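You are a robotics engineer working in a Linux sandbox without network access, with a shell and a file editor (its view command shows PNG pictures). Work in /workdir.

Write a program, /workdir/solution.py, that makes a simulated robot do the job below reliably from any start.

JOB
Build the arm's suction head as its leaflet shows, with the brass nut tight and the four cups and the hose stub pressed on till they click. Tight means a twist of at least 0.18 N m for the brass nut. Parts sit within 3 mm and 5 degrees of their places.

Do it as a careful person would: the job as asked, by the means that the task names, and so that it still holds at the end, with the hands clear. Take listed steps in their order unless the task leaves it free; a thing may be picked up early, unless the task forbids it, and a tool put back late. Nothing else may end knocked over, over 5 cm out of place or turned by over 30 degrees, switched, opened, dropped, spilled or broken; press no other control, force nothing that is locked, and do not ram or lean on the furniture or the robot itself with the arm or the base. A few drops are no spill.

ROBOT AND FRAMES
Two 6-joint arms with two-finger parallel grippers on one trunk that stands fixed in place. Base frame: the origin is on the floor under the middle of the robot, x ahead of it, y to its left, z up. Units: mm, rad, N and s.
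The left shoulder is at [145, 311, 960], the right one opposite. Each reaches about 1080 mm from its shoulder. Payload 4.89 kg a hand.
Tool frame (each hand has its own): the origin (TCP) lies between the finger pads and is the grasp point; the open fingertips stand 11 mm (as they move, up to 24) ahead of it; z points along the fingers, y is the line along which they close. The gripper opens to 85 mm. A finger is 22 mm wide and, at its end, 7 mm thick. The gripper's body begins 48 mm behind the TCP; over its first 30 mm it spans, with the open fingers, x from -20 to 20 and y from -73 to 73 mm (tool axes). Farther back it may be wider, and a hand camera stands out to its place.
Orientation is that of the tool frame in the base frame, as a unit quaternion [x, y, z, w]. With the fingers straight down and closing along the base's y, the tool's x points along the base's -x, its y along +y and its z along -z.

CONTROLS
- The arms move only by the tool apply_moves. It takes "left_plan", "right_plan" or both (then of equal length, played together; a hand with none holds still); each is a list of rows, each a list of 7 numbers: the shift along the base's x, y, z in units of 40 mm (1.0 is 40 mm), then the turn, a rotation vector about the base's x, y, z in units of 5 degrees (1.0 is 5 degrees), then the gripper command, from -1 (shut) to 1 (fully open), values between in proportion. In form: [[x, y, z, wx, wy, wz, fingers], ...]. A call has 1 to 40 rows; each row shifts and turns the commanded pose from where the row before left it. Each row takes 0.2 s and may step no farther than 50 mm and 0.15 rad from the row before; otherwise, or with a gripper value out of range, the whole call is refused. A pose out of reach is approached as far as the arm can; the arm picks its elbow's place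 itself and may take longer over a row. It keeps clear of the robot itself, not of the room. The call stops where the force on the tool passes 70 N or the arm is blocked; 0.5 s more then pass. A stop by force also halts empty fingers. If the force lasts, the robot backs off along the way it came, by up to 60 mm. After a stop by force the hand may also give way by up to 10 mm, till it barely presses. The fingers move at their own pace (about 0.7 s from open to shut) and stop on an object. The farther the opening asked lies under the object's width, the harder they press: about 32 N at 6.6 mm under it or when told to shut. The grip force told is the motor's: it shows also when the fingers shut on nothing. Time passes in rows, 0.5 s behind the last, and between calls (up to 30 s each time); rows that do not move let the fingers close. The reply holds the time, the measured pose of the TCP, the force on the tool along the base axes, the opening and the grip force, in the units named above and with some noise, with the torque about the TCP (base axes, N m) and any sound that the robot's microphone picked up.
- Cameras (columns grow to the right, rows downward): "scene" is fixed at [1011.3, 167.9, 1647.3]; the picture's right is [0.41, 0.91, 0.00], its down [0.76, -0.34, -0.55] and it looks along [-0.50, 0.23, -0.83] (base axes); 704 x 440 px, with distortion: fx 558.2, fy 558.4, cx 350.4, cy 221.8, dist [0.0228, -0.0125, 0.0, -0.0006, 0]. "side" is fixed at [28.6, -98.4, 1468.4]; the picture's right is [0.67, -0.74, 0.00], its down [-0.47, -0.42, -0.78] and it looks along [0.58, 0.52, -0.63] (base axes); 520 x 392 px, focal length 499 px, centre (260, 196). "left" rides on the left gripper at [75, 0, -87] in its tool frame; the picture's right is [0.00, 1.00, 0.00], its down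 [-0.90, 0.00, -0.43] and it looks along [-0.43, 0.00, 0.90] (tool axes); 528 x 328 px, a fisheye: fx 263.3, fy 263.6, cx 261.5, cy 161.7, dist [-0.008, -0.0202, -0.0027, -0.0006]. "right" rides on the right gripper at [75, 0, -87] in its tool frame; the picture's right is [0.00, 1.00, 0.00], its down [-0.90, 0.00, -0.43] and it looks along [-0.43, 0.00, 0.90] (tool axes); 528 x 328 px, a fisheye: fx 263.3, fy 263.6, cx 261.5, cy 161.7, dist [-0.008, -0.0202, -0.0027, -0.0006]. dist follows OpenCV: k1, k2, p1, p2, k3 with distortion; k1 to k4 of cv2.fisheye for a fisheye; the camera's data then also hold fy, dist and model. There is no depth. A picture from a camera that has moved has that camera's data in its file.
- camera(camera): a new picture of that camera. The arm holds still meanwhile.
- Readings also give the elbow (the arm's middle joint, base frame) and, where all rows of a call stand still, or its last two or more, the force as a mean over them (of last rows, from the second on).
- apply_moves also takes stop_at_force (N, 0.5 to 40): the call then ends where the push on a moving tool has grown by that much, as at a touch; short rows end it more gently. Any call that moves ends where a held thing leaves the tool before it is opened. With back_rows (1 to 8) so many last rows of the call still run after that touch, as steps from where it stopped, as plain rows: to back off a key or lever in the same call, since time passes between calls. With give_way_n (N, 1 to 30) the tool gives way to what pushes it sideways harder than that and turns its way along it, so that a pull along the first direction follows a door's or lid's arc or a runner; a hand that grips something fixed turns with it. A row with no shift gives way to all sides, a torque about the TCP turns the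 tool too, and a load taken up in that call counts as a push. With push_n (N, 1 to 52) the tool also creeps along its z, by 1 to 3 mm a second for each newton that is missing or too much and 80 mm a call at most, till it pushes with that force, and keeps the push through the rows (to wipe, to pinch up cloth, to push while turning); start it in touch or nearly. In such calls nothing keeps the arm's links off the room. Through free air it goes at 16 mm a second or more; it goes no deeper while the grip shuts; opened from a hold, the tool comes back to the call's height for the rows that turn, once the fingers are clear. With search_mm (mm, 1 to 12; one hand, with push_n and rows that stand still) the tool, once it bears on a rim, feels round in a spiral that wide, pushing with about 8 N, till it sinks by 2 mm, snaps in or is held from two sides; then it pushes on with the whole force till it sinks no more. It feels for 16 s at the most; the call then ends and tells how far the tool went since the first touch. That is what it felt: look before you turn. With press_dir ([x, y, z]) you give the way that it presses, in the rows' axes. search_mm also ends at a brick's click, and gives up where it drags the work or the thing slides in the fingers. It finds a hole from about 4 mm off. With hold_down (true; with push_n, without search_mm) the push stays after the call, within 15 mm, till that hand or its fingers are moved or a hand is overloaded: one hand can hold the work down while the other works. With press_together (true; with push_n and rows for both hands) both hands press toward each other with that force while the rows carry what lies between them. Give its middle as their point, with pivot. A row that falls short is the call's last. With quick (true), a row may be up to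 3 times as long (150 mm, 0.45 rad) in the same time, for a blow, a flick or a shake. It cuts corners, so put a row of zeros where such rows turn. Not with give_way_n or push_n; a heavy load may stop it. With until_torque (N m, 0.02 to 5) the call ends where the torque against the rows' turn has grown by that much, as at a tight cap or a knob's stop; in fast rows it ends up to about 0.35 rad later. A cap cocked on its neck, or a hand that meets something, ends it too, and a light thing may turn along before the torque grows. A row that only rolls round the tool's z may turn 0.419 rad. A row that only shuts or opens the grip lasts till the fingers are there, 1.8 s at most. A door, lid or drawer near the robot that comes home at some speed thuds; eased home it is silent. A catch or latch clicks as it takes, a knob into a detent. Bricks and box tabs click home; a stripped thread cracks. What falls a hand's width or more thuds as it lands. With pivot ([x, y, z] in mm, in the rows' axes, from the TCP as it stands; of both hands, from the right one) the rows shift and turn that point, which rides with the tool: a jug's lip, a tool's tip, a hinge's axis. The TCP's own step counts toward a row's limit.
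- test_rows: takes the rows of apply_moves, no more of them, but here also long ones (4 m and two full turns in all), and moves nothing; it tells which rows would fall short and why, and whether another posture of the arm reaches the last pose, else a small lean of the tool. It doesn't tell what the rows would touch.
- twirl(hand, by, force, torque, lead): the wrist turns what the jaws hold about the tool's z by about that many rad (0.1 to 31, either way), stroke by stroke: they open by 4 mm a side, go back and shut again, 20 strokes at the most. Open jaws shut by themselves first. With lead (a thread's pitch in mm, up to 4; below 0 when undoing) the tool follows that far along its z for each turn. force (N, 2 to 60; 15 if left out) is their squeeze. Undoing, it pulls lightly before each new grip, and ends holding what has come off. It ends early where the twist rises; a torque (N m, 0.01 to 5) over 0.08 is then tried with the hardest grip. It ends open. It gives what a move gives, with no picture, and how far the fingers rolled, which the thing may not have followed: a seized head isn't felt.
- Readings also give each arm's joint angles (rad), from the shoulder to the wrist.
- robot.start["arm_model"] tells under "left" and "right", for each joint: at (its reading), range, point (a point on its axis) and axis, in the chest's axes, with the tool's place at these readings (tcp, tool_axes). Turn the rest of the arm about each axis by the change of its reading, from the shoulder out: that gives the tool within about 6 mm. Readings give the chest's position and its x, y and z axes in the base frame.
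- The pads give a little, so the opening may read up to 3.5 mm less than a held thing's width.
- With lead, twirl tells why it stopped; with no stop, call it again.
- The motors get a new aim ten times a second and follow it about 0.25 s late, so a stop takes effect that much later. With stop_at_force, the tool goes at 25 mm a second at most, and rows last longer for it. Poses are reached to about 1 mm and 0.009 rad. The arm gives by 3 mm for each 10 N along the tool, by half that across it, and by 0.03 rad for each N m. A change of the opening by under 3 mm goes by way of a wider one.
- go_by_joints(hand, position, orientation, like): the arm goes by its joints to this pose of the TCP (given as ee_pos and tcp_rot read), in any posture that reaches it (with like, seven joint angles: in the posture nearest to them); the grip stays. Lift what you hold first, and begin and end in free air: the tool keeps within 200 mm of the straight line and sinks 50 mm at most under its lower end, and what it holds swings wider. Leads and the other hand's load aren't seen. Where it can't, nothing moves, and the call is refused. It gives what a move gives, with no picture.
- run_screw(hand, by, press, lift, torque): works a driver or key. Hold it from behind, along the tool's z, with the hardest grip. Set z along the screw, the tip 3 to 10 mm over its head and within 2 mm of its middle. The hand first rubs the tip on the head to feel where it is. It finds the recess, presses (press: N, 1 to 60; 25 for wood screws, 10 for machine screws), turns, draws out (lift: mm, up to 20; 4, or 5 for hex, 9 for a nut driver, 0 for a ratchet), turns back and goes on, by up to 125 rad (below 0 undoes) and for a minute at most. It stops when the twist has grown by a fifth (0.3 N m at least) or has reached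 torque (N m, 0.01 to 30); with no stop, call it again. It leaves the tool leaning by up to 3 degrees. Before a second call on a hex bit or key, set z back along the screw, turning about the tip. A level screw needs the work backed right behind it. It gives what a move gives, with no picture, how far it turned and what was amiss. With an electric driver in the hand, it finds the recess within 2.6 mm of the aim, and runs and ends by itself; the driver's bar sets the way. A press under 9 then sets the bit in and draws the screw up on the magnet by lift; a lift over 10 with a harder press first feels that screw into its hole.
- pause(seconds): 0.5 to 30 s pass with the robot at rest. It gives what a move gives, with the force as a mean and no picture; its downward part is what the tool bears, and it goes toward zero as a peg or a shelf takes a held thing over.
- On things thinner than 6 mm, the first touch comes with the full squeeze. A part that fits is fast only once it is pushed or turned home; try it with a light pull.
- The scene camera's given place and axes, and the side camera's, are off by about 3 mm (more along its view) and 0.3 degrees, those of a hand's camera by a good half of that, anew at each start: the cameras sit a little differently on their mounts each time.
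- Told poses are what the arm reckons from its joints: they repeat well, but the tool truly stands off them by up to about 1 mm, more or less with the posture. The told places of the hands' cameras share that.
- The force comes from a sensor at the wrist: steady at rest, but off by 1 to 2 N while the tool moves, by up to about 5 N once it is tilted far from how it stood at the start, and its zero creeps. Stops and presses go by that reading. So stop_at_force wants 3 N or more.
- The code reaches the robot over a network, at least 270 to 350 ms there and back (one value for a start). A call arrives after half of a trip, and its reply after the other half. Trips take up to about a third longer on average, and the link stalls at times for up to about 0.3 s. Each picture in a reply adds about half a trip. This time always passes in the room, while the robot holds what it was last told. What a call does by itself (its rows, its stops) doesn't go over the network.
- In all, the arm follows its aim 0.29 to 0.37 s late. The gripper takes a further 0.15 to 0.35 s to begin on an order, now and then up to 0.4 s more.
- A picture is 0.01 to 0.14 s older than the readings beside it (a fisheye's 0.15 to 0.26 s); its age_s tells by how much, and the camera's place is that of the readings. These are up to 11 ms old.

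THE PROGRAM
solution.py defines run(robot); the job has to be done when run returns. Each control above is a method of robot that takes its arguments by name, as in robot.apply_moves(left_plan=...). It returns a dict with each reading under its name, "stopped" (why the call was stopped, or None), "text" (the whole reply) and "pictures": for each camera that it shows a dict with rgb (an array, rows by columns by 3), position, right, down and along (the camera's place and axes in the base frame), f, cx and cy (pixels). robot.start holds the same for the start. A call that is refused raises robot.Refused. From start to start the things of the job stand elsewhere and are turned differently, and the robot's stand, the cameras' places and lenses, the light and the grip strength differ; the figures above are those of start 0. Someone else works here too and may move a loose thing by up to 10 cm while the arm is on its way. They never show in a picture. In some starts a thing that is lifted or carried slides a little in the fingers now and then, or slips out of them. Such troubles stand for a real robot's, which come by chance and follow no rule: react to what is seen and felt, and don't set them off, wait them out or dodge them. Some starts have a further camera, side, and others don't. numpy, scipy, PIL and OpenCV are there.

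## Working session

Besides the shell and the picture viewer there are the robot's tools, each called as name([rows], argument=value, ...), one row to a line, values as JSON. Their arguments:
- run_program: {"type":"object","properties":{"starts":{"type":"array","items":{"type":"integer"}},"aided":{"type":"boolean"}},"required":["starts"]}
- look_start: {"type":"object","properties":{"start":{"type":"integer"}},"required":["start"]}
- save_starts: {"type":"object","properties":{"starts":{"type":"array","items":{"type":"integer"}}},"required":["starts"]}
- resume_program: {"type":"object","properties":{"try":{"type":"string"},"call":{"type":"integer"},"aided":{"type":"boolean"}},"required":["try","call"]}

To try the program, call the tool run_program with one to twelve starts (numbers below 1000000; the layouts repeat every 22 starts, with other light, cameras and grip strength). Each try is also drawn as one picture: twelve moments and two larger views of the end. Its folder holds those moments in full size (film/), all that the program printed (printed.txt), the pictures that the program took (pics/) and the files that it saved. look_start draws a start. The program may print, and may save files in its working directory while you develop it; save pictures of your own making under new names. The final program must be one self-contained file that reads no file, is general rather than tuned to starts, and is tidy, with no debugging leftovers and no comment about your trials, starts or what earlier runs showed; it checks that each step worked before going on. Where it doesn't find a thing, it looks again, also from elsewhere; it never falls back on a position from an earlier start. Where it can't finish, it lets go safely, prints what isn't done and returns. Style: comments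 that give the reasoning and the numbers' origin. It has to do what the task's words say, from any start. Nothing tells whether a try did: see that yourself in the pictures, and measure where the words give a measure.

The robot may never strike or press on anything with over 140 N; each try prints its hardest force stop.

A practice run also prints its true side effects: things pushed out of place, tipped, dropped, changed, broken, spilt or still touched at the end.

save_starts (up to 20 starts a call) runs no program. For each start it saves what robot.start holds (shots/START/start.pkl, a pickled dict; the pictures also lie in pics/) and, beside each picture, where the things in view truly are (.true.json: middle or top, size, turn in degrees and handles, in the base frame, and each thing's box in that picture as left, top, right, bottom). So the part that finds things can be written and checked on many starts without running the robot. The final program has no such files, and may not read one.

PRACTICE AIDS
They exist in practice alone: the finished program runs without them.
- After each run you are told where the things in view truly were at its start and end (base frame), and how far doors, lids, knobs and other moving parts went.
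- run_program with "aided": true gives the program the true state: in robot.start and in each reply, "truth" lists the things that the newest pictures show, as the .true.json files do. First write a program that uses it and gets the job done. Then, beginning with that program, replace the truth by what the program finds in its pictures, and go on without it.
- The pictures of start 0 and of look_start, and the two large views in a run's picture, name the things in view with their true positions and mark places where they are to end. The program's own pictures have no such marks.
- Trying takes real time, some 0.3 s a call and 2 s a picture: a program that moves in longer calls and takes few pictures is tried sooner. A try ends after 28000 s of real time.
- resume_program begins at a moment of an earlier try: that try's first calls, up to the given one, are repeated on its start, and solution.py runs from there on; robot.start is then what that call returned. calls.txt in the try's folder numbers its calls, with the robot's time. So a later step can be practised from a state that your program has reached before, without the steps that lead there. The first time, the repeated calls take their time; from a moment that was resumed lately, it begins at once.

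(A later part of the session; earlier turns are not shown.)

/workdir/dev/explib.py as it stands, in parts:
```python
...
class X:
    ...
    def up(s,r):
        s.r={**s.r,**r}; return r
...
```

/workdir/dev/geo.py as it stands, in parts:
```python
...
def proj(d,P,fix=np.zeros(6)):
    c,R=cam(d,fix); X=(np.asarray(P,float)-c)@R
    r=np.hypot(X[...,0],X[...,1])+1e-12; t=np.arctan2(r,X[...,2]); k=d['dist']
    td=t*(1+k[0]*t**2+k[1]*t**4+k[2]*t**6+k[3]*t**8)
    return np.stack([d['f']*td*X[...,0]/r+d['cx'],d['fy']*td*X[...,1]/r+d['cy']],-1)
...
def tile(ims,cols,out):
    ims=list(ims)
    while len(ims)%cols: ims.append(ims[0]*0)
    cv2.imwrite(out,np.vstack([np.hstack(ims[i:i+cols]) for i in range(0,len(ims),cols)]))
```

```bash
cd /workdir; cat $(ls -d runs/*start0 | tail -1)/printed.txt
```

```text
mv 1.9 [439.6, 579.5, 900.5] [0.001, 1.0, -0.001, -0.001] [0.2, -0.5, 0.3] 85.2 0.1 None
mv 3.5 [440.5, 580.8, 790.6] [0.001, 1.0, 0.001, 0.001] [0.0, -0.1, 0.5] 85.2 0.1 None
zero 4.9 [440.3, 580.7, 790.3] [0.001, 1.0, 0.001, 0.001] [0.4, -0.5, -0.2] 85.2 0.1 None
zero 6.3 [440.3, 580.7, 790.3] [0.001, 1.0, 0.001, 0.001] [0.1, -0.4, 0.2] 85.2 0.2 None
zero 7.7 [440.3, 580.7, 790.3] [0.001, 1.0, 0.001, 0.001] [-0.3, -0.4, 0.2] 85.2 0.0 None
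+0.1x 8.9 [440.3, 580.7, 790.3] [0.001, 1.0, 0.001, 0.001] [-0.1, -0.1, 0.2] 85.2 0.1 None
+0.1x 10.1 [440.3, 580.7, 790.3] [0.001, 1.0, 0.001, 0.001] [0.4, -0.5, -0.1] 85.2 0.0 None
+0.1x 11.4 [440.3, 580.7, 790.3] [0.001, 1.0, 0.001, 0.001] [0.3, -0.1, 0.3] 85.2 0.0 None
+0.1x 12.6 [440.3, 580.6, 790.3] [0.001, 1.0, 0.001, 0.001] [-0.2, 0.2, 0.1] 85.2 0.1 None
+0.5x 13.8 [441.3, 580.0, 790.0] [0.001, 1.0, 0.001, 0.001] [0.1, -0.2, 0.5] 85.2 0.0 None
+0.5x 15.1 [441.3, 580.1, 790.0] [0.001, 1.0, 0.001, 0.001] [-0.3, 0.1, 0.4] 85.2 0.1 None
+0.5x 16.3 [441.7, 581.3, 790.2] [0.001, 1.0, 0.001, 0.001] [0.1, 0.0, 0.4] 85.2 0.0 None
+0.5x 17.5 [442.4, 580.7, 790.2] [0.001, 1.0, 0.001, 0.001] [0.2, 0.0, 0.1] 85.2 0.2 None
-0.5x 18.7 [442.4, 580.7, 790.2] [0.001, 1.0, 0.001, 0.001] [-0.1, 0.1, -0.2] 85.2 0.0 None
-0.5x 20.0 [441.7, 581.2, 789.2] [0.001, 1.0, 0.001, 0.001] [0.4, 0.3, 0.1] 85.2 0.0 None
-0.5x 21.3 [441.5, 580.6, 789.3] [0.001, 1.0, 0.001, 0.001] [0.0, -0.4, -0.2] 85.2 0.0 None
-0.5x 22.5 [440.2, 580.5, 789.2] [0.001, 1.0, 0.001, 0.001] [0.1, -0.3, 0.3] 85.2 0.0 None
+0.5y 23.8 [440.2, 580.5, 789.2] [0.001, 1.0, 0.001, 0.001] [0.2, -0.2, -0.1] 85.2 0.0 None
+0.5y 25.0 [440.7, 581.7, 789.3] [0.001, 1.0, 0.001, 0.001] [0.5, -0.2, -0.2] 85.2 0.1 None
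+0.5y 26.2 [440.7, 581.6, 789.3] [0.001, 1.0, 0.001, 0.001] [0.5, -0.4, 0.1] 85.2 0.2 None
+0.5y 27.4 [440.3, 583.0, 789.3] [0.001, 1.0, 0.001, 0.001] [0.2, -0.5, 0.1] 85.2 0.1 None
goal 28.6 [439.9, 579.6, 790.5] [-0.004, 1.0, 0.001, 0.001] [0.7, 0.7, 0.1] 85.2 0.0 None
goal 29.8 [440.0, 579.7, 790.6] [0.001, 1.0, 0.001, 0.001] [0.2, 0.1, 0.0] 85.2 0.1 None
goal 31.1 [440.5, 580.7, 789.3] [0.001, 1.0, -0.003, -0.001] [-0.2, 0.4, -0.3] 85.2 0.1 None
goal 32.3 [440.1, 579.7, 790.6] [0.001, 1.0, 0.001, 0.001] [-0.1, -0.3, 0.2] 85.2 0.1 None
goal hold 34.1 [440.0, 579.6, 789.4] [0.001, 1.0, 0.001, 0.001] [0.1, -0.1, -0.2] 85.2 0.0 None
goal hold 35.9 [439.6, 580.1, 790.2] [-0.003, 1.0, 0.0, -0.003] [0.5, 0.3, 0.2] 85.2 0.0 None
goal hold 37.7 [439.5, 580.1, 790.2] [0.002, 1.0, -0.002, 0.001] [0.2, 0.1, 0.1] 85.2 0.0 None
goal hold 39.5 [440.5, 579.7, 789.3] [-0.002, 1.0, 0.0, -0.003] [-0.2, 0.1, 0.2] 85.2 0.1 None
w 85 41.9 [439.8, 580.2, 772.6] [0.002, 1.0, 0.002, 0.003] [-0.1, 0.0, 0.6] 85.2 0.1 None
  touch 46.1 [440.1, 580.7, 751.5] [0.002, 1.0, 0.001, -0.001] [0.5, -0.3, 1.6] 85.2 0.2 stopped in row 17 (left hand): the force on the tool changed by as much as was asked; the commanded pose now lies on the row's line, as far along as the tool got
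t: 46.1
left_ee_pos: [440.1, 580.7, 751.5]
left_tcp_rot: [0.002, 1.0, 0.001, -0.001]
left_contact_force: [0.5, -0.3, 1.6]
left_ft_torque: [0.09, 0.01, -0.01]
left_width: 85.2
left_finger_force: 0.2
left_joint angles: [-0.73, 0.354, 0.0, 2.414, 2.768, 1.573, -0.733]
left_elbow: [174.9, 513.0, 1359.0]
right_ee_pos: [560.1, 20.3, 1032.4]
right_tcp_rot: [0.0, 1.0, 0.0, 0.0]
right_contact_force: [-0.5, -0.4, -0.1]
right_ft_torque: [0.06, -0.07, 0.01]
right_width: 85.2
right_finger_force: 0.1
right_joint angles: [0.52, 0.407, 0.0, 1.36, 1.766, 1.571, 0.518]
right_elbow: [201.9, -331.0, 1350.2]
left joints allow a turn about the tool's z of: [2.269, -3.665]
chest position: [0.0, 0.0, 959.8]
chest axes: [[1.0, 0.0, 0.0], [0.0, 1.0, 0.0], [0.0, 0.0, 1.0]]
stopped in row 17 (left hand): the force on the tool changed by as much as was asked; the commanded pose now lies on the row's line, as far along as the tool got
w 70 48.5 [439.7, 579.7, 772.1] [-0.003, 1.0, -0.002, -0.001] [0.1, -0.2, -0.3] 70.3 0.0 None
  touch 52.0 [439.8, 579.8, 757.1] [-0.003, 1.0, -0.001, -0.001] [0.6, 0.1, 1.1] 70.3 0.1 stopped in row 13 (left hand): the force on the tool changed by as much as was asked; the commanded pose now lies on the row's line, as far along as the tool got
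w 59 54.5 [439.6, 579.9, 771.5] [0.002, 1.0, 0.003, 0.001] [0.4, -0.5, -0.2] 59.2 0.1 None
  touch 57.4 [440.0, 579.9, 759.8] [0.002, 1.0, 0.003, 0.001] [0.1, -0.2, 0.3] 59.2 0.0 stopped in row 10 (left hand): the force on the tool changed by as much as was asked; the commanded pose now lies on the row's line, as far along as the tool got
w 50 59.8 [439.7, 579.9, 771.9] [0.002, 1.0, -0.001, -0.001] [0.1, -0.4, -0.1] 50.4 0.1 None
  touch 62.5 [439.7, 580.0, 761.6] [0.002, 1.0, 0.0, 0.0] [0.6, -0.4, 0.9] 50.4 0.1 stopped in row 9 (left hand): the force on the tool changed by as much as was asked; the commanded pose now lies on the row's line, as far along as the tool got
w 40 64.9 [440.6, 579.7, 772.1] [-0.002, 1.0, -0.003, 0.004] [0.5, -0.3, -0.1] 40.4 0.1 None
  touch 67.6 [440.7, 579.9, 763.3] [-0.003, 1.0, 0.0, 0.0] [0.1, -0.4, 1.2] 40.4 0.0 stopped in row 9 (left hand): the force on the tool changed by as much as was asked; the commanded pose now lies on the row's line, as far along as the tool got
w 28 70.0 [439.8, 580.2, 771.7] [0.002, 1.0, -0.001, 0.0] [0.4, 0.4, 0.1] 28.3 0.1 None
  touch 72.3 [439.9, 580.1, 764.4] [0.002, 1.0, 0.0, 0.0] [0.6, -0.2, 1.1] 28.3 0.2 stopped in row 7 (left hand): the force on the tool changed by as much as was asked; the commanded pose now lies on the row's line, as far along as the tool got
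w 20 74.8 [439.8, 580.0, 772.1] [-0.003, 1.0, -0.001, 0.0] [0.3, -0.1, -0.3] 20.4 0.1 None
  touch 77.1 [440.0, 580.1, 764.9] [-0.003, 1.0, 0.0, 0.0] [-0.1, 0.0, 1.0] 20.4 0.1 stopped in row 8 (left hand): the force on the tool changed by as much as was asked; the commanded pose now lies on the row's line, as far along as the tool got
w 8 79.6 [439.7, 580.2, 771.9] [0.002, 1.0, -0.001, 0.0] [0.4, -0.2, -0.2] 8.8 0.0 None
  touch 81.8 [440.1, 580.1, 764.9] [0.002, 1.0, -0.001, 0.0] [-0.2, -0.5, 1.0] 8.8 0.1 stopped in row 7 (left hand): the force on the tool changed by as much as was asked; the commanded pose now lies on the row's line, as far along as the tool got
w 0 84.3 [439.8, 580.0, 772.1] [0.002, 1.0, -0.001, 0.0] [-0.1, 0.0, 0.1] 0.0 25.9 None
  touch 86.7 [439.8, 580.0, 764.6] [0.002, 1.0, -0.001, 0.0] [0.3, -0.4, 0.8] 0.0 25.8 stopped in row 8 (left hand): the force on the tool changed by as much as was asked; the commanded pose now lies on the row's line, as far along as the tool got
at shaft 91.5 [525.3, 446.7, 805.2] [-0.002, 1.0, -0.001, 0.001] [0.1, 0.2, 0.5] 25.9 0.0 None
closed 94.1 [525.2, 446.6, 805.3] [-0.002, 1.0, 0.0, 0.002] [0.1, 0.7, 1.1] 7.6 31.6 None
t: 94.1
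left_ee_pos: [525.2, 446.6, 805.3]
left_tcp_rot: [-0.002, 1.0, 0.0, 0.002]
left_contact_force: [0.1, 0.7, 1.1]
left_mean force: [0.22, 0.66, 0.88]
left_ft_torque: [0.02, -0.03, 0.01]
left_width: 7.6
left_finger_force: 31.6
left_joint angles: [-0.349, 0.286, 0.0, 2.243, 2.532, 1.571, -0.346]
left_elbow: [174.9, 455.0, 1367.9]
right_ee_pos: [560.1, 20.3, 1032.3]
right_tcp_rot: [0.0, 1.0, 0.0, 0.0]
right_contact_force: [-0.3, -0.1, -0.5]
right_mean force: [-0.21, -0.19, -0.36]
right_ft_torque: [0.01, -0.06, 0.03]
right_width: 85.2
right_finger_force: 0.1
right_joint angles: [0.52, 0.407, 0.0, 1.36, 1.766, 1.571, 0.518]
right_elbow: [201.9, -331.0, 1350.2]
left joints allow a turn about the tool's z of: [2.618, -3.316]
chest position: [0.0, 0.0, 959.8]
chest axes: [[1.0, 0.0, 0.0], [0.0, 1.0, 0.0], [0.0, 0.0, 1.0]]
pause 96.0 [525.2, 446.6, 805.3] [-0.002, 1.0, 0.0, 0.002] [0.5, 0.6, 1.2] 7.6 32.1 None
lifted 97.4 [524.1, 446.4, 849.9] [-0.002, 1.0, -0.001, 0.002] [0.4, -0.2, -3.7] 7.6 31.8 None
pause 99.3 [524.2, 446.3, 849.8] [-0.002, 1.0, -0.001, 0.002] [0.2, 0.1, -3.5] 7.6 31.9 None
moved 101.8 [440.3, 569.7, 849.6] [0.26, 0.966, 0.001, -0.004] [0.6, -0.6, -3.6] 7.6 31.6 None
down 106.6 [440.4, 570.7, 805.3] [0.26, 0.966, 0.0, 0.0] [0.4, -0.1, -2.2] 7.6 31.5 stopped in row 10 (left hand): the force on the tool changed by as much as was asked; the commanded pose now lies on the row's line, as far along as the tool got
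```

```bash
cd /workdir; cat dev/explib.py > solution.py; cat >> solution.py <<'E'
def run(robot):
    x=X(robot); h='left'
    cmd=np.array(robot.start[h+'_ee_pos'])
    def rows(rs,t='',**kw):
        nonlocal cmd
        r=x.up(robot.apply_moves(left_plan=rs,**kw)); cmd=cmd+np.array(rs)[:,:3].sum(0)*40
        print(t,cmd.round(1),(np.array(r[h+'_ee_pos'])-cmd).round(1),r[h+'_tcp_rot'],r[h+'_joint angles'])
    def go(d,n,t='',**kw): rows([list(np.array(d)/40/n)+[0,0,0,1]]*n,t,**kw)
    go(np.array([650,480,900])-cmd,12)
    for i in range(3): go([0,0,-20],2,'dn'); go([0,0,20],2,'up')
    for i in range(12): go([0,0,-1],1,'dn1')
    for i in range(4): go([0,0,-5],5,'dn5 saf',stop_at_force=5)
    for i in range(4): go([0,0,-5],25,'dn5 slow')
    for i in range(12): go([0.25,0,0],1,'x')
    for i in range(12): go([0,0.25,0],1,'y')
    for i in range(12): rows([[0,0,0,0,0,0.02,1]],'yaw')
    for i in range(12): rows([[0,0,0,0.02,0,0,1]],'rx')
E
```

```text
(no output)
```

run_program(starts=[0], aided=true)

```text
start 0: the program ran to its end; ended at 117 s after 75 calls; force stops 0; side effects: none; picture: runs/008_start0/film.png
truly, at the start (base frame, mm): head body middle [522.0, 460.0, 787.0], turned 92.0 degrees; impeller middle [703.0, 461.0, 754.0], turned 33.0 degrees; pleated filter middle [791.0, 464.0, 752.0], turned -141.0 degrees; seal ring middle [413.0, 452.0, 744.0], turned 1.0 degrees; filter cover middle [685.0, 586.0, 754.0], turned 51.0 degrees; nozzle cross middle [316.0, 596.0, 750.0], turned -95.0 degrees; light ring middle [629.0, 352.0, 745.0], turned 165.0 degrees; brass nut middle [787.0, 375.0, 747.0], turned 80.0 degrees; suction cup middle [495.0, 351.0, 754.0], turned 9.0 degrees; suction cup middle [324.0,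 381.0, 754.0], turned -80.0 degrees; suction cup middle [758.0, 593.0, 754.0], turned -58.0 degrees; suction cup middle [576.0, 577.0, 754.0], turned -73.0 degrees; hose stub middle [796.0, 663.0, 764.0], turned -29.0 degrees
truly, at the end (base frame, mm): head body middle [522.0, 460.0, 787.0], turned 92.0 degrees; impeller middle [703.0, 461.0, 754.0], turned 33.0 degrees; pleated filter middle [791.0, 464.0, 752.0], turned -141.0 degrees; seal ring middle [413.0, 452.0, 744.0], turned 1.0 degrees; filter cover middle [685.0, 586.0, 754.0], turned 51.0 degrees; nozzle cross middle [316.0, 596.0, 750.0], turned -95.0 degrees; light ring middle [629.0, 352.0, 745.0], turned 165.0 degrees; brass nut middle [787.0, 375.0, 747.0], turned 80.0 degrees; suction cup middle [495.0, 351.0, 754.0], turned 9.0 degrees; suction cup middle [324.0, 381.0, 754.0], turned -80.0 degrees; suction cup middle [758.0, 593.0, 754.0], turned -58.0 degrees; suction cup middle [576.0, 577.0, 754.0], turned -73.0 degrees; hose stub middle [796.0, 663.0, 764.0], turned -29.0 degrees; yellow heat sink middle [862.0, 448.0, 748.0], turned 0.0 degrees; red heat sink middle [862.0, 520.0, 748.0], turned 0.0 degrees; purple heat sink middle [862.0, 592.0, 748.0], turned 0.0 degrees
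[-0.6 -1.  -0.2] [0.001, 1.0, 0.001, 0.001] [-0.332, 0.442, 0.0, 1.836, 2.281, 1.571, -0.333]
yaw [653. 483. 848.] [-0.6 -1.  -0.2] [-0.003, 1.0, 0.001, 0.001] [-0.332, 0.442, 0.0, 1.836, 2.281, 1.571, -0.325]
yaw [653. 483. 848.] [-0.6 -1.  -0.2] [-0.003, 1.0, 0.001, 0.001] [-0.332, 0.442, 0.0, 1.836, 2.281, 1.571, -0.325]
yaw [653. 483. 848.] [-0.6 -1.  -0.2] [-0.003, 1.0, 0.001, 0.001] [-0.332, 0.442, 0.0, 1.836, 2.281, 1.571, -0.325]
yaw [653. 483. 848.] [-0.6 -1.  -0.2] [-0.003, 1.0, 0.001, 0.001] [-0.332, 0.442, 0.0, 1.836, 2.281, 1.571, -0.325]
yaw [653. 483. 848.] [-0.6 -1.  -0.2] [-0.003, 1.0, 0.001, 0.001] [-0.332, 0.442, 0.0, 1.836, 2.281, 1.571, -0.325]
yaw [653. 483. 848.] [-0.6 -1.  -0.2] [-0.008, 1.0, 0.001, 0.001] [-0.332, 0.442, 0.0, 1.836, 2.281, 1.571, -0.314]
yaw [653. 483. 848.] [-0.6 -1.  -0.2] [-0.008, 1.0, 0.001, 0.001] [-0.332, 0.442, 0.0, 1.836, 2.281, 1.571, -0.316]
yaw [653. 483. 848.] [-0.6 -1.  -0.2] [-0.008, 1.0, 0.001, 0.001] [-0.332, 0.442, 0.0, 1.836, 2.281, 1.571, -0.316]
yaw [653. 483. 848.] [-0.6 -1.  -0.2] [-0.008, 1.0, 0.001, 0.001] [-0.332, 0.442, 0.0, 1.836, 2.281, 1.571, -0.316]
rx [653. 483. 848.] [-0.6 -1.  -0.2] [-0.008, 1.0, 0.001, 0.001] [-0.332, 0.442, 0.0, 1.836, 2.281, 1.571, -0.316]
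rx [653. 483. 848.] [-0.6 -1.  -0.2] [-0.008, 1.0, 0.001, 0.001] [-0.332, 0.442, 0.0, 1.836, 2.281, 1.571, -0.316]
rx [653. 483. 848.] [-0.6 -1.  -0.2] [-0.008, 1.0, 0.001, 0.001] [-0.332, 0.442, 0.0, 1.836, 2.281, 1.571, -0.316]
rx [653. 483. 848.] [-0.7 -1.  -0.2] [-0.008, 1.0, 0.004, 0.003] [-0.328, 0.44, 0.0, 1.841, 2.29, 1.578, -0.312]
rx [653. 483. 848.] [-0.6 -1.1 -0.2] [-0.008, 1.0, 0.004, 0.003] [-0.328, 0.44, 0.0, 1.84, 2.29, 1.578, -0.312]
rx [653. 483. 848.] [-0.6 -1.1 -0.2] [-0.008, 1.0, 0.004, 0.003] [-0.328, 0.44, 0.0, 1.84, 2.29, 1.578, -0.312]
rx [653. 483. 848.] [-0.6 -1.1 -0.2] [-0.008, 1.0, 0.004, 0.003] [-0.328, 0.44, 0.0, 1.84, 2.29, 1.578, -0.312]
rx [653. 483. 848.] [-0.1 -0.2 -0.2] [-0.008, 1.0, 0.006, -0.001] [-0.326, 0.443, 0.0, 1.833, 2.279, 1.583, -0.311]
rx [653. 483. 848.] [-0.3 -0.3 -0.4] [-0.008, 1.0, 0.01, 0.001] [-0.325, 0.443, 0.0, 1.836, 2.286, 1.59, -0.309]
rx [653. 483. 848.] [-0.3 -0.4 -0.3] [-0.008, 1.0, 0.01, 0.001] [-0.325, 0.443, 0.0, 1.836, 2.288, 1.59, -0.309]
rx [653. 483. 848.] [-0.3 -0.4 -0.3] [-0.008, 1.0, 0.01, 0.001] [-0.325, 0.443, 0.0, 1.836, 2.288, 1.59, -0.309]
rx [653. 483. 848.] [-0.3 -0.4 -0.3] [-0.008, 1.0, 0.01, 0.001] [-0.325, 0.443, 0.0, 1.836, 2.288, 1.59, -0.309]
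```

```bash
cd /workdir; cat $(ls -d runs/*start0 | tail -1)/printed.txt
```

```text
 [650. 480. 900.] [-0.1  0.3  0. ] [0.001, 1.0, 0.001, 0.0] [-0.33, 0.361, 0.0, 1.792, 2.154, 1.573, -0.332]
dn [650. 480. 880.] [-0.7  0.5 -0.4] [0.001, 1.0, 0.001, 0.001] [-0.33, 0.387, 0.0, 1.817, 2.206, 1.571, -0.332]
up [650. 480. 900.] [-0.3  0.4 -0.2] [0.001, 1.0, 0.001, 0.002] [-0.33, 0.36, 0.0, 1.796, 2.159, 1.571, -0.332]
dn [650. 480. 880.] [-0.6  0.5  0.1] [0.001, 1.0, 0.001, 0.001] [-0.33, 0.387, 0.0, 1.815, 2.204, 1.571, -0.332]
up [650. 480. 900.] [-0.4  0.8 -0.3] [0.001, 1.0, 0.001, 0.002] [-0.33, 0.36, 0.0, 1.796, 2.159, 1.571, -0.332]
dn [650. 480. 880.] [-0.6  0.4 -0.3] [0.001, 1.0, 0.001, 0.001] [-0.33, 0.387, 0.0, 1.815, 2.206, 1.571, -0.332]
up [650. 480. 900.] [-0.3  0.5 -0.1] [0.001, 1.0, 0.001, 0.002] [-0.33, 0.36, 0.0, 1.794, 2.159, 1.571, -0.332]
dn1 [650. 480. 899.] [-0.3  0.3 -0.4] [0.001, 1.0, 0.001, 0.001] [-0.33, 0.361, 0.0, 1.796, 2.161, 1.571, -0.332]
dn1 [650. 480. 898.] [-0.2  0.4 -0.3] [0.001, 1.0, 0.001, 0.001] [-0.33, 0.363, 0.0, 1.798, 2.162, 1.571, -0.332]
dn1 [650. 480. 897.] [-0.2  0.4 -0.3] [0.001, 1.0, 0.001, 0.001] [-0.33, 0.365, 0.0, 1.798, 2.164, 1.571, -0.332]
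dn1 [650. 480. 896.] [-0.1  0.4 -0.3] [0.001, 1.0, 0.001, 0.001] [-0.33, 0.367, 0.0, 1.799, 2.168, 1.571, -0.332]
dn1 [650. 480. 895.] [-0.3  0.4 -0.3] [0.001, 1.0, 0.001, 0.001] [-0.33, 0.367, 0.0, 1.799, 2.169, 1.571, -0.332]
dn1 [650. 480. 894.] [-0.3  0.5 -0.6] [0.001, 1.0, 0.001, 0.001] [-0.33, 0.368, 0.0, 1.801, 2.173, 1.571, -0.332]
dn1 [650. 480. 893.] [-0.3  0.2 -0.4] [0.001, 1.0, 0.001, 0.001] [-0.33, 0.37, 0.0, 1.803, 2.175, 1.571, -0.332]
dn1 [650. 480. 892.] [-0.3  0.4 -0.5] [0.001, 1.0, 0.001, 0.001] [-0.33, 0.372, 0.0, 1.803, 2.178, 1.571, -0.332]
dn1 [650. 480. 891.] [-0.4  0.2 -0.4] [0.001, 1.0, 0.001, 0.001] [-0.33, 0.374, 0.0, 1.805, 2.18, 1.571, -0.332]
dn1 [650. 480. 890.] [-0.2  0.5 -0.4] [0.001, 1.0, 0.001, 0.001] [-0.33, 0.374, 0.0, 1.806, 2.182, 1.571, -0.332]
dn1 [650. 480. 889.] [-0.4  0.4 -0.7] [0.001, 1.0, 0.001, 0.001] [-0.33, 0.375, 0.0, 1.806, 2.185, 1.571, -0.332]
dn1 [650. 480. 888.] [-0.3  0.3 -0.3] [0.001, 1.0, 0.001, 0.001] [-0.33, 0.377, 0.0, 1.808, 2.187, 1.571, -0.332]
dn5 saf [650. 480. 883.] [-0.4  0.4 -0.4] [0.001, 1.0, 0.001, 0.001] [-0.33, 0.384, 0.0, 1.813, 2.199, 1.571, -0.332]
dn5 saf [650. 480. 878.] [-0.5  0.2 -0.5] [0.001, 1.0, 0.001, 0.001] [-0.33, 0.391, 0.0, 1.819, 2.211, 1.571, -0.332]
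dn5 saf [650. 480. 873.] [-0.3  0.5 -0.6] [0.001, 1.0, 0.001, 0.001] [-0.33, 0.398, 0.0, 1.822, 2.224, 1.571, -0.332]
dn5 saf [650. 480. 868.] [-0.5  0.3 -0.1] [0.001, 1.0, 0.001, 0.001] [-0.33, 0.405, 0.0, 1.827, 2.234, 1.571, -0.332]
dn5 slow [650. 480. 863.] [-0.2  0.4  0.1] [0.001, 1.0, 0.001, 0.001] [-0.33, 0.414, 0.0, 1.833, 2.248, 1.571, -0.332]
dn5 slow [650. 480. 858.] [-0.3  0.3 -0.2] [0.001, 1.0, 0.001, 0.001] [-0.33, 0.421, 0.0, 1.836, 2.26, 1.571, -0.332]
dn5 slow [650. 480. 853.] [-0.3  0.3 -0.3] [0.001, 1.0, 0.001, 0.001] [-0.33, 0.429, 0.0, 1.841, 2.272, 1.571, -0.332]
dn5 slow [650. 480. 848.] [-0.2  0.3 -0.6] [0.001, 1.0, 0.001, 0.001] [-0.33, 0.436, 0.0, 1.845, 2.285, 1.571, -0.332]
x [650.2 480.  848. ] [-0.5  0.3 -0.6] [0.001, 1.0, 0.001, 0.001] [-0.33, 0.436, 0.0, 1.845, 2.285, 1.571, -0.332]
x [650.5 480.  848. ] [-0.7  0.3 -0.6] [0.001, 1.0, 0.001, 0.001] [-0.33, 0.436, 0.0, 1.845, 2.285, 1.571, -0.332]
x [650.8 480.  848. ] [-1.   0.3 -0.5] [0.001, 1.0, 0.001, 0.001] [-0.33, 0.436, 0.0, 1.845, 2.285, 1.571, -0.332]
x [651. 480. 848.] [-0.5 -0.1 -0.5] [0.001, 1.0, 0.001, 0.001] [-0.328, 0.438, 0.0, 1.843, 2.283, 1.571, -0.33]
x [651.2 480.  848. ] [-1.   0.1 -0.5] [0.001, 1.0, 0.001, 0.001] [-0.328, 0.438, 0.0, 1.843, 2.283, 1.571, -0.33]
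x [651.5 480.  848. ] [-1.3  0.  -0.5] [0.001, 1.0, 0.001, 0.001] [-0.328, 0.438, 0.0, 1.843, 2.283, 1.571, -0.33]
x [651.8 480.  848. ] [-1.5  0.  -0.5] [0.001, 1.0, 0.001, 0.001] [-0.328, 0.438, 0.0, 1.843, 2.283, 1.571, -0.33]
x [652. 480. 848.] [-0.4  0.3 -0.5] [0.001, 1.0, 0.001, 0.001] [-0.328, 0.44, 0.0, 1.84, 2.281, 1.571, -0.33]
x [652.2 480.  848. ] [-0.6  0.3 -0.4] [0.001, 1.0, 0.001, 0.001] [-0.328, 0.44, 0.0, 1.84, 2.281, 1.571, -0.33]
x [652.5 480.  848. ] [-0.9  0.3 -0.4] [0.001, 1.0, 0.001, 0.001] [-0.328, 0.44, 0.0, 1.84, 2.281, 1.571, -0.33]
x [652.8 480.  848. ] [-1.1  0.3 -0.4] [0.001, 1.0, 0.001, 0.001] [-0.328, 0.44, 0.0, 1.84, 2.281, 1.571, -0.33]
x [653. 480. 848.] [-1.4  0.3 -0.4] [0.001, 1.0, 0.001, 0.001] [-0.328, 0.44, 0.0, 1.84, 2.281, 1.571, -0.33]
y [653.  480.2 848. ] [-1.4  0.1 -0.4] [0.001, 1.0, 0.001, 0.001] [-0.328, 0.44, 0.0, 1.84, 2.281, 1.571, -0.33]
y [653.  480.5 848. ] [-1.4 -0.2 -0.4] [0.001, 1.0, 0.001, 0.001] [-0.328, 0.44, 0.0, 1.84, 2.281, 1.571, -0.33]
y [653.  480.8 848. ] [-1.   0.4 -0.4] [0.001, 1.0, 0.001, 0.001] [-0.33, 0.44, 0.0, 1.838, 2.281, 1.571, -0.332]
y [653. 481. 848.] [-1.   0.2 -0.4] [0.001, 1.0, 0.001, 0.001] [-0.33, 0.44, 0.0, 1.838, 2.281, 1.571, -0.332]
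y [653.  481.2 848. ] [-1.  -0.1 -0.4] [0.001, 1.0, 0.001, 0.001] [-0.33, 0.44, 0.0, 1.838, 2.281, 1.571, -0.332]
y [653.  481.5 848. ] [-1.  -0.3 -0.4] [0.001, 1.0, 0.001, 0.001] [-0.33, 0.44, 0.0, 1.838, 2.281, 1.571, -0.332]
y [653.  481.8 848. ] [-1.  -0.6 -0.4] [0.001, 1.0, 0.001, 0.001] [-0.33, 0.44, 0.0, 1.838, 2.281, 1.571, -0.332]
y [653. 482. 848.] [-0.6  0.  -0.2] [0.001, 1.0, 0.001, 0.001] [-0.332, 0.442, 0.0, 1.836, 2.281, 1.571, -0.333]
y [653.  482.2 848. ] [-0.6 -0.2 -0.2] [0.001, 1.0, 0.001, 0.001] [-0.332, 0.442, 0.0, 1.836, 2.281, 1.571, -0.333]
y [653.  482.5 848. ] [-0.6 -0.5 -0.2] [0.001, 1.0, 0.001, 0.001] [-0.332, 0.442, 0.0, 1.836, 2.281, 1.571, -0.333]
y [653.  482.8 848. ] [-0.6 -0.8 -0.2] [0.001, 1.0, 0.001, 0.001] [-0.332, 0.442, 0.0, 1.836, 2.281, 1.571, -0.333]
y [653. 483. 848.] [-0.6 -1.  -0.2] [0.001, 1.0, 0.001, 0.001] [-0.332, 0.442, 0.0, 1.836, 2.281, 1.571, -0.333]
yaw [653. 483. 848.] [-0.6 -1.  -0.2] [0.001, 1.0, 0.001, 0.001] [-0.332, 0.442, 0.0, 1.836, 2.281, 1.571, -0.333]
yaw [653. 483. 848.] [-0.6 -1.  -0.2] [0.001, 1.0, 0.001, 0.001] [-0.332, 0.442, 0.0, 1.836, 2.281, 1.571, -0.333]
yaw [653. 483. 848.] [-0.6 -1.  -0.2] [0.001, 1.0, 0.001, 0.001] [-0.332, 0.442, 0.0, 1.836, 2.281, 1.571, -0.333]
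yaw [653. 483. 848.] [-0.6 -1.  -0.2] [-0.003, 1.0, 0.001, 0.001] [-0.332, 0.442, 0.0, 1.836, 2.281, 1.571, -0.325]
yaw [653. 483. 848.] [-0.6 -1.  -0.2] [-0.003, 1.0, 0.001, 0.001] [-0.332, 0.442, 0.0, 1.836, 2.281, 1.571, -0.325]
yaw [653. 483. 848.] [-0.6 -1.  -0.2] [-0.003, 1.0, 0.001, 0.001] [-0.332, 0.442, 0.0, 1.836, 2.281, 1.571, -0.325]
yaw [653. 483. 848.] [-0.6 -1.  -0.2] [-0.003, 1.0, 0.001, 0.001] [-0.332, 0.442, 0.0, 1.836, 2.281, 1.571, -0.325]
yaw [653. 483. 848.] [-0.6 -1.  -0.2] [-0.003, 1.0, 0.001, 0.001] [-0.332, 0.442, 0.0, 1.836, 2.281, 1.571, -0.325]
yaw [653. 483. 848.] [-0.6 -1.  -0.2] [-0.008, 1.0, 0.001, 0.001] [-0.332, 0.442, 0.0, 1.836, 2.281, 1.571, -0.314]
yaw [653. 483. 848.] [-0.6 -1.  -0.2] [-0.008, 1.0, 0.001, 0.001] [-0.332, 0.442, 0.0, 1.836, 2.281, 1.571, -0.316]
yaw [653. 483. 848.] [-0.6 -1.  -0.2] [-0.008, 1.0, 0.001, 0.001] [-0.332, 0.442, 0.0, 1.836, 2.281, 1.571, -0.316]
yaw [653. 483. 848.] [-0.6 -1.  -0.2] [-0.008, 1.0, 0.001, 0.001] [-0.332, 0.442, 0.0, 1.836, 2.281, 1.571, -0.316]
rx [653. 483. 848.] [-0.6 -1.  -0.2] [-0.008, 1.0, 0.001, 0.001] [-0.332, 0.442, 0.0, 1.836, 2.281, 1.571, -0.316]
rx [653. 483. 848.] [-0.6 -1.  -0.2] [-0.008, 1.0, 0.001, 0.001] [-0.332, 0.442, 0.0, 1.836, 2.281, 1.571, -0.316]
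rx [653. 483. 848.] [-0.6 -1.  -0.2] [-0.008, 1.0, 0.001, 0.001] [-0.332, 0.442, 0.0, 1.836, 2.281, 1.571, -0.316]
rx [653. 483. 848.] [-0.7 -1.  -0.2] [-0.008, 1.0, 0.004, 0.003] [-0.328, 0.44, 0.0, 1.841, 2.29, 1.578, -0.312]
rx [653. 483. 848.] [-0.6 -1.1 -0.2] [-0.008, 1.0, 0.004, 0.003] [-0.328, 0.44, 0.0, 1.84, 2.29, 1.578, -0.312]
rx [653. 483. 848.] [-0.6 -1.1 -0.2] [-0.008, 1.0, 0.004, 0.003] [-0.328, 0.44, 0.0, 1.84, 2.29, 1.578, -0.312]
rx [653. 483. 848.] [-0.6 -1.1 -0.2] [-0.008, 1.0, 0.004, 0.003] [-0.328, 0.44, 0.0, 1.84, 2.29, 1.578, -0.312]
rx [653. 483. 848.] [-0.1 -0.2 -0.2] [-0.008, 1.0, 0.006, -0.001] [-0.326, 0.443, 0.0, 1.833, 2.279, 1.583, -0.311]
rx [653. 483. 848.] [-0.3 -0.3 -0.4] [-0.008, 1.0, 0.01, 0.001] [-0.325, 0.443, 0.0, 1.836, 2.286, 1.59, -0.309]
rx [653. 483. 848.] [-0.3 -0.4 -0.3] [-0.008, 1.0, 0.01, 0.001] [-0.325, 0.443, 0.0, 1.836, 2.288, 1.59, -0.309]
rx [653. 483. 848.] [-0.3 -0.4 -0.3] [-0.008, 1.0, 0.01, 0.001] [-0.325, 0.443, 0.0, 1.836, 2.288, 1.59, -0.309]
rx [653. 483. 848.] [-0.3 -0.4 -0.3] [-0.008, 1.0, 0.01, 0.001] [-0.325, 0.443, 0.0, 1.836, 2.288, 1.59, -0.309]
```

```bash
cd /workdir; python3 - <<'E'
import sys; sys.path.insert(0,'dev')
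from geo import *
S=pickle.load(open('runs/006_start0/shots.pkl','rb'))
x=np.load('dev/fix1.npy'); fix=x[:6]
def ortho(d,c,z,half,yaw=0,sc=6):
    g=np.arange(-half,half,1/sc); X,Y=np.meshgrid(g,-g); a=np.radians(yaw)
    P=np.stack([c[0]+X*np.cos(a)-Y*np.sin(a),c[1]+X*np.sin(a)+Y*np.cos(a),X*0+z],-1)
    U=proj(d,P,fix).astype(np.float32); im=(255*(d['rgb'][:,:,::-1]/255.)**0.6).astype(np.uint8)
    o=cv2.remap(im,U[...,0],U[...,1],cv2.INTER_CUBIC)
    for t in range(-half,half,5):
        k=int((t+half)*sc); L=12 if t%10==0 else 6
        cv2.line(o,(k,half*sc-L),(k,half*sc+L),(0,255,0),1); cv2.line(o,(half*sc-L,k),(half*sc+L,k),(0,255,0),1)
    return o
c=(318.12,596.4)
tile([ortho(S[i],c,z,60,-95,7) for i,z in((24,748),(26,748),(24,756),(26,756))],2,'dev/a.png')
E
```

```text
(no output)
```

View /workdir/dev/a.png

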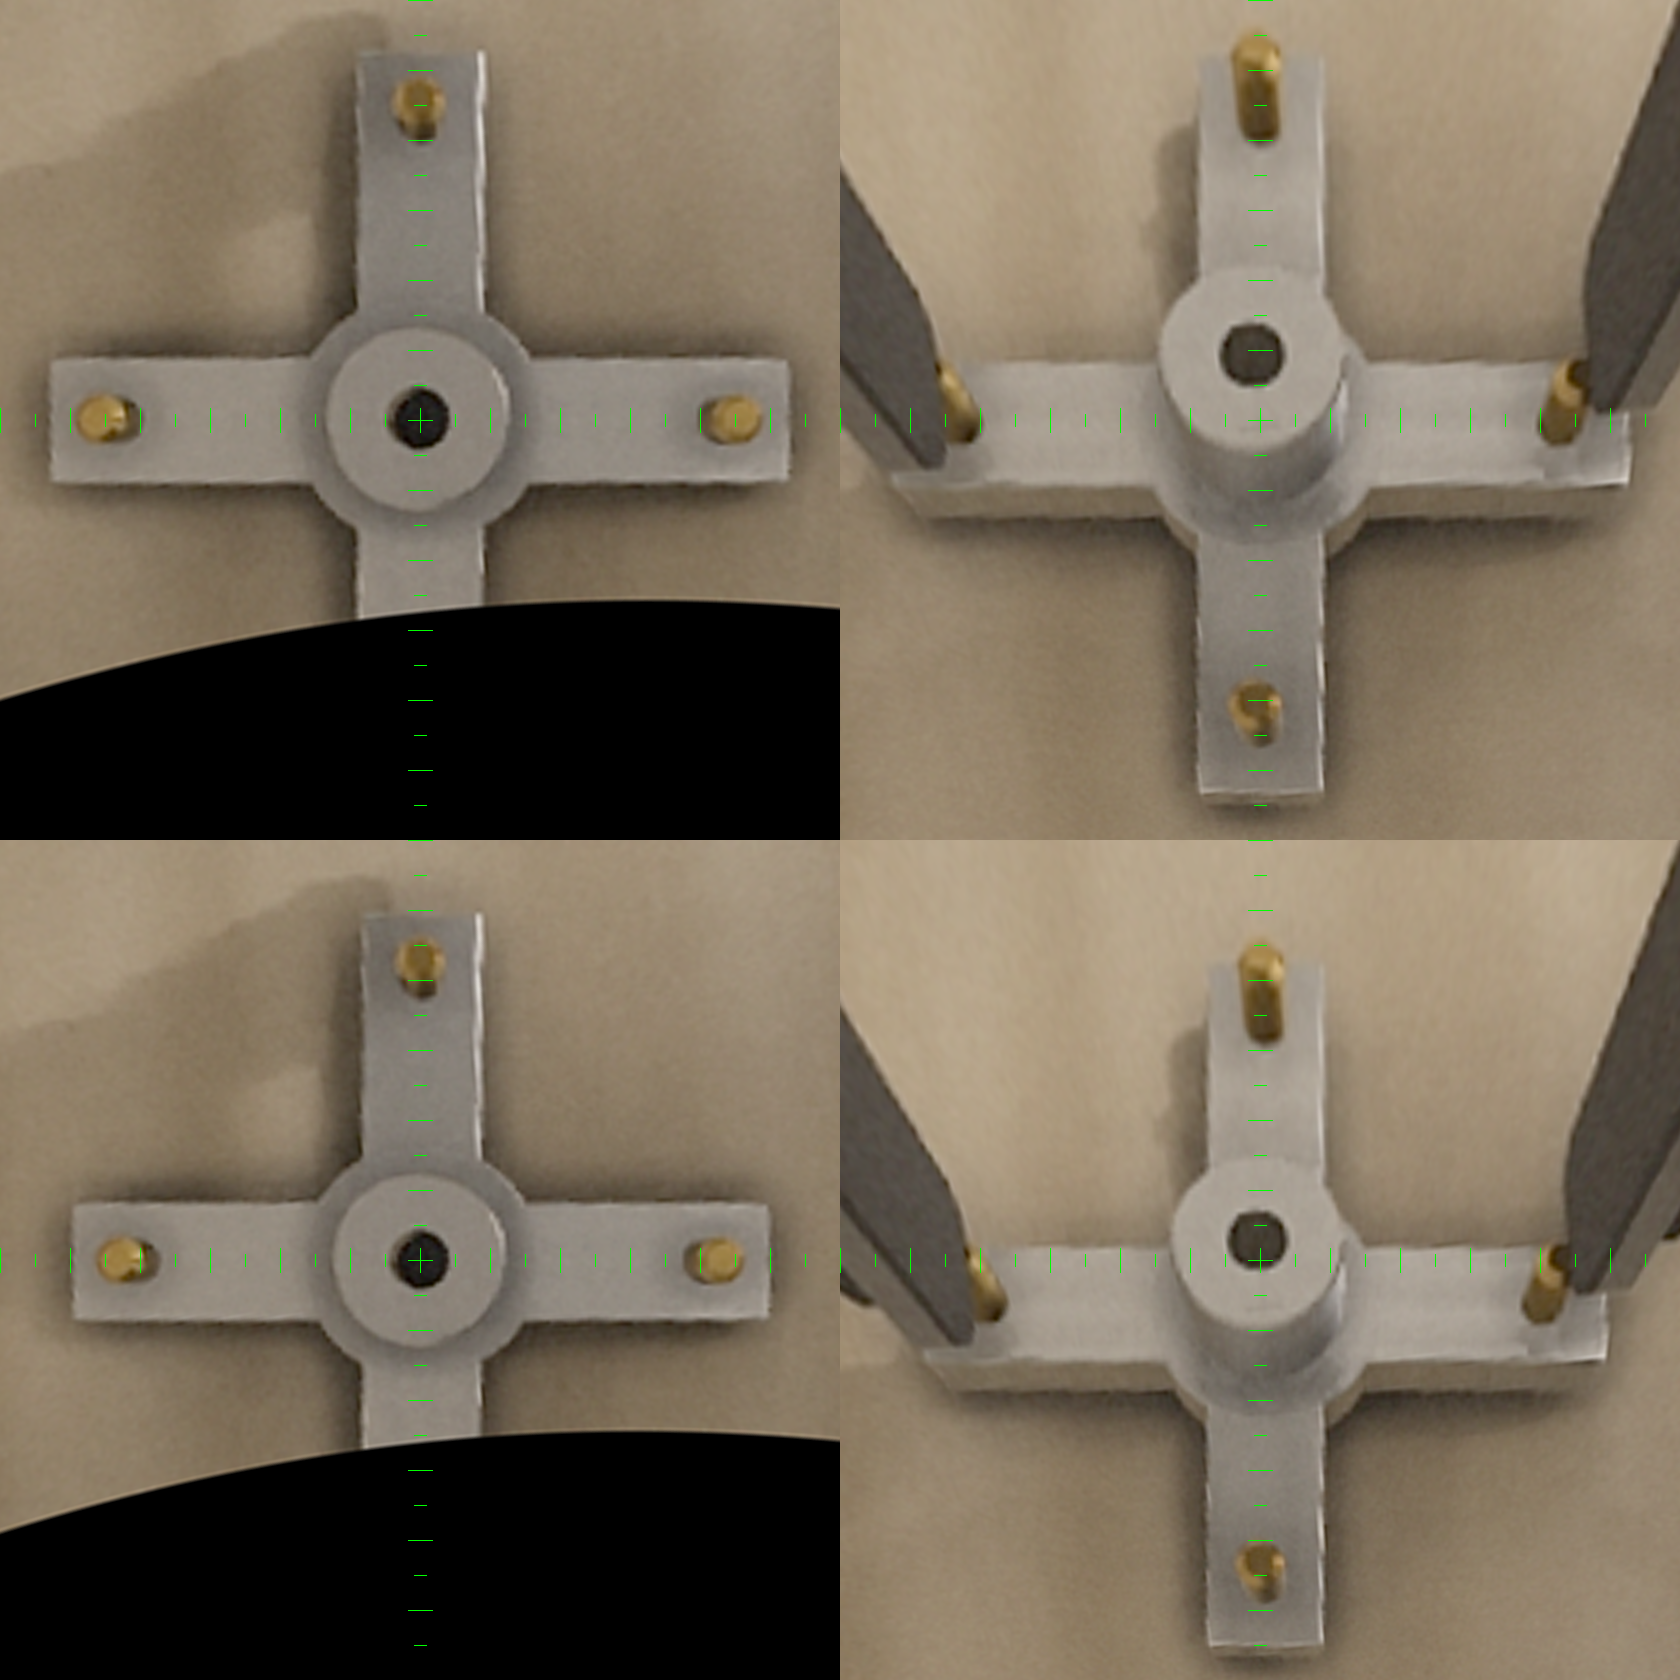

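```bash
mkdir -p /workdir/src; cd /workdir; python3 - <<'E'
import pickle,numpy as np
from scipy.spatial.transform import Rotation as Rot
for s in range(0,12):
    st=pickle.load(open(f'shots/{s}/start.pkl','rb'))
    for h in ('left','right'):
        p=st['pictures'][h]; R=np.array(st['arm_model'][h]['tool_axes']).T
        print(s,h,((p['position']-np.array(st[h+'_ee_pos']))@R).round(1),(p['along']@R).round(3),p['f'],p['cx'],p['cy'],p['rgb'].shape,p.get('model'),st['arm_model'][h]['point'][0],st['pictures']['scene']['rgb'].shape,st['pictures']['scene'].get('model'))
E
```

```text
0 left [ 73.9  -0.4 -87.8] [-0.431 -0.001  0.902] 263.3 261.5 161.7 (328, 528, 3) fisheye [60.0, 420.0, 0.0] (440, 704, 3) radial
0 right [ 75.5   0.2 -88.1] [-0.431 -0.001  0.902] 263.3 261.5 161.7 (328, 528, 3) fisheye [60.0, -420.0, 0.0] (440, 704, 3) radial
1 left [ 75.1   1.4 -87.9] [-0.431 -0.001  0.902] 263.3 261.5 161.7 (328, 528, 3) fisheye [60.0, 420.0, 0.0] (440, 704, 3) radial
1 right [ 75.2  -0.8 -88. ] [-0.431 -0.002  0.902] 263.3 261.5 161.7 (328, 528, 3) fisheye [60.0, -420.0, 0.0] (440, 704, 3) radial
2 left [ 76.6   0.8 -88. ] [-0.431 -0.     0.902] 263.3 261.5 161.7 (328, 528, 3) fisheye [60.0, 420.0, 0.0] (440, 704, 3) radial
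2 right [ 74.6  -0.6 -88.3] [-0.431 -0.     0.902] 263.3 261.5 161.7 (328, 528, 3) fisheye [60.0, -420.0, 0.0] (440, 704, 3) radial
3 left [ 75.1   1.5 -87.5] [-0.431  0.     0.902] 263.3 261.5 161.7 (328, 528, 3) fisheye [60.0, 420.0, 0.0] (440, 704, 3) radial
3 right [ 75.3  -0.4 -88. ] [-0.431  0.     0.902] 263.3 261.5 161.7 (328, 528, 3) fisheye [60.0, -420.0, 0.0] (440, 704, 3) radial
4 left [ 76.4  -1.2 -87.9] [-0.43  -0.     0.903] 263.3 261.5 161.7 (328, 528, 3) fisheye [60.0, 420.0, 0.0] (440, 704, 3) radial
4 right [ 74.5   0.3 -87.9] [-0.43  -0.     0.903] 263.3 261.5 161.7 (328, 528, 3) fisheye [60.0, -420.0, 0.0] (440, 704, 3) radial
5 left [ 73.7  -0.7 -87.8] [-0.431 -0.     0.903] 263.3 261.5 161.7 (328, 528, 3) fisheye [60.0, 420.0, 0.0] (440, 704, 3) radial
5 right [ 75.8   0.6 -88.2] [-0.431 -0.     0.902] 263.3 261.5 161.7 (328, 528, 3) fisheye [60.0, -420.0, 0.0] (440, 704, 3) radial
6 left [ 75.8  -0.6 -87.6] [-0.431  0.001  0.902] 263.3 261.5 161.7 (328, 528, 3) fisheye [60.0, 420.0, 0.0] (440, 704, 3) radial
6 right [ 74.7   0.2 -87.8] [-0.432  0.001  0.902] 263.3 261.5 161.7 (328, 528, 3) fisheye [60.0, -420.0, 0.0] (440, 704, 3) radial
7 left [ 75.5  -1.2 -87.6] [-0.431  0.001  0.902] 263.3 261.5 161.7 (328, 528, 3) fisheye [60.0, 420.0, 0.0] (440, 704, 3) radial
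7 right [ 74.9   0.6 -87.8] [-0.431  0.     0.902] 263.3 261.5 161.7 (328, 528, 3) fisheye [60.0, -420.0, 0.0] (440, 704, 3) radial
8 left [ 73.5  -0.2 -88.3] [-0.431  0.001  0.903] 263.3 261.5 161.7 (328, 528, 3) fisheye [60.0, 420.0, 0.0] (440, 704, 3) radial
8 right [ 75.7   0.2 -88.3] [-0.431  0.     0.902] 263.3 261.5 161.7 (328, 528, 3) fisheye [60.0, -420.0, 0.0] (440, 704, 3) radial
9 left [ 76.6  -0.1 -88. ] [-0.431 -0.     0.902] 263.3 261.5 161.7 (328, 528, 3) fisheye [60.0, 420.0, 0.0] (440, 704, 3) radial
9 right [ 74.5   0.1 -88.2] [-0.431 -0.     0.902] 263.3 261.5 161.7 (328, 528, 3) fisheye [60.0, -420.0, 0.0] (440, 704, 3) radial
10 left [ 74.   -0.8 -87.8] [-0.43   0.001  0.903] 263.3 261.5 161.7 (328, 528, 3) fisheye [60.0, 420.0, 0.0] (440, 704, 3) radial
10 right [ 75.5   0.2 -87.6] [-0.429  0.001  0.903] 263.3 261.5 161.7 (328, 528, 3) fisheye [60.0, -420.0, 0.0] (440, 704, 3) radial
11 left [ 74.9   1.  -87.8] [-0.43   0.001  0.903] 263.3 261.5 161.7 (328, 528, 3) fisheye [60.0, 420.0, 0.0] (440, 704, 3) radial
11 right [ 75.6  -0.5 -88. ] [-0.43   0.001  0.903] 263.3 261.5 161.7 (328, 528, 3) fisheye [60.0, -420.0, 0.0] (440, 704, 3) radial
```

```bash
cd /workdir; python3 - <<'E'
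import pickle,numpy as np
from scipy.spatial.transform import Rotation as Rot
S=pickle.load(open('runs/006_start0/shots.pkl','rb'))
for d in S[:12]+S[24:]:
    R=Rot.from_quat(d['q']).as_matrix()
    print(d['tag'],((d['position']-np.array(d['tcp']))@R).round(1),(d['along']@R).round(4),(d['right']@R).round(4),d['age_s'])
E
```

```text
body_top [ 74.2  -0.5 -87.6] [-0.4314 -0.0013  0.9022] [0.0014 1.     0.0022] 0.201
body_near [ 74.1  -0.9 -88. ] [-4.312e-01  3.000e-04  9.022e-01] [9.e-04 1.e+00 1.e-04] 0.175
body_near135 [ 74.    0.3 -87.7] [-0.4322 -0.001   0.9017] [-1.e-03  1.e+00  6.e-04] 0.202
body_near90 [ 74.6   0.9 -87.8] [-0.4328  0.0018  0.9015] [ 0.      1.     -0.0021] 0.171
body_near225 [ 74.7  -1.1 -88. ] [-0.4298 -0.0013  0.9029] [0.     1.0001 0.0015] 0.171
body_near270 [ 75.4  -1.1 -88. ] [-4.274e-01 -6.000e-04  9.040e-01] [1.e-04 1.e+00 7.e-04] 0.187
imp_top [ 74.2  -0.4 -87.7] [-0.4315 -0.0012  0.9022] [7.0e-04 1.0e+00 1.7e-03] 0.187
imp_near [ 74.3  -0.5 -87.7] [-0.4316 -0.0023  0.9021] [-0.0014  1.      0.0017] 0.179
imp_in [ 74.   -0.5 -87.7] [-0.4323 -0.0016  0.9017] [1.0e-04 1.0e+00 1.8e-03] 0.178
fil_top [ 74.4  -0.5 -87.8] [-0.4325 -0.0023  0.9016] [8.0e-04 1.0e+00 2.9e-03] 0.202
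fil_near [ 74.   -0.6 -87.8] [-0.4315 -0.0024  0.9021] [5.0e-04 1.0e+00 2.9e-03] 0.173
fil_in [ 74.1  -0.6 -88. ] [-4.307e-01 -6.000e-04  9.025e-01] [4.e-04 1.e+00 8.e-04] 0.176
cross_top [ 74.2  -0.7 -88. ] [-4.307e-01 -7.000e-04  9.024e-01] [3.e-04 1.e+00 1.e-03] 0.193
cross_near [ 74.2  -0.9 -87.7] [-0.4325 -0.001   0.9017] [3.0e-04 1.0e+00 1.2e-03] 0.2
cross_in [ 74.2  -0.5 -87.6] [-4.310e-01 -6.000e-04  9.023e-01] [5.e-04 1.e+00 9.e-04] 0.2
cover_top [ 74.2  -0.7 -87.5] [-4.313e-01 -4.000e-04  9.022e-01] [-1.e-04  1.e+00  4.e-04] 0.201
cover_near [ 74.2  -0.9 -87.8] [-4.321e-01  8.000e-04  9.018e-01] [ 1.4e-03  1.0e+00 -2.0e-04] 0.176
cover_in [ 74.3  -0.5 -87.7] [-0.432  -0.0016  0.9019] [-3.0e-04  1.0e+00  1.7e-03] 0.179
stub_top [ 74.4  -0.9 -87.8] [-4.325e-01 -9.000e-04  9.015e-01] [9.0e-04 1.0e+00 1.5e-03] 0.173
stub_near [ 73.9  -0.5 -87.8] [-4.303e-01 -1.000e-04  9.026e-01] [-1.3e-03  1.0e+00 -5.0e-04] 0.2
stub_in [ 74.4  -0.6 -87.6] [-4.319e-01  2.000e-04  9.019e-01] [ 0.e+00  1.e+00 -1.e-04] 0.177
```

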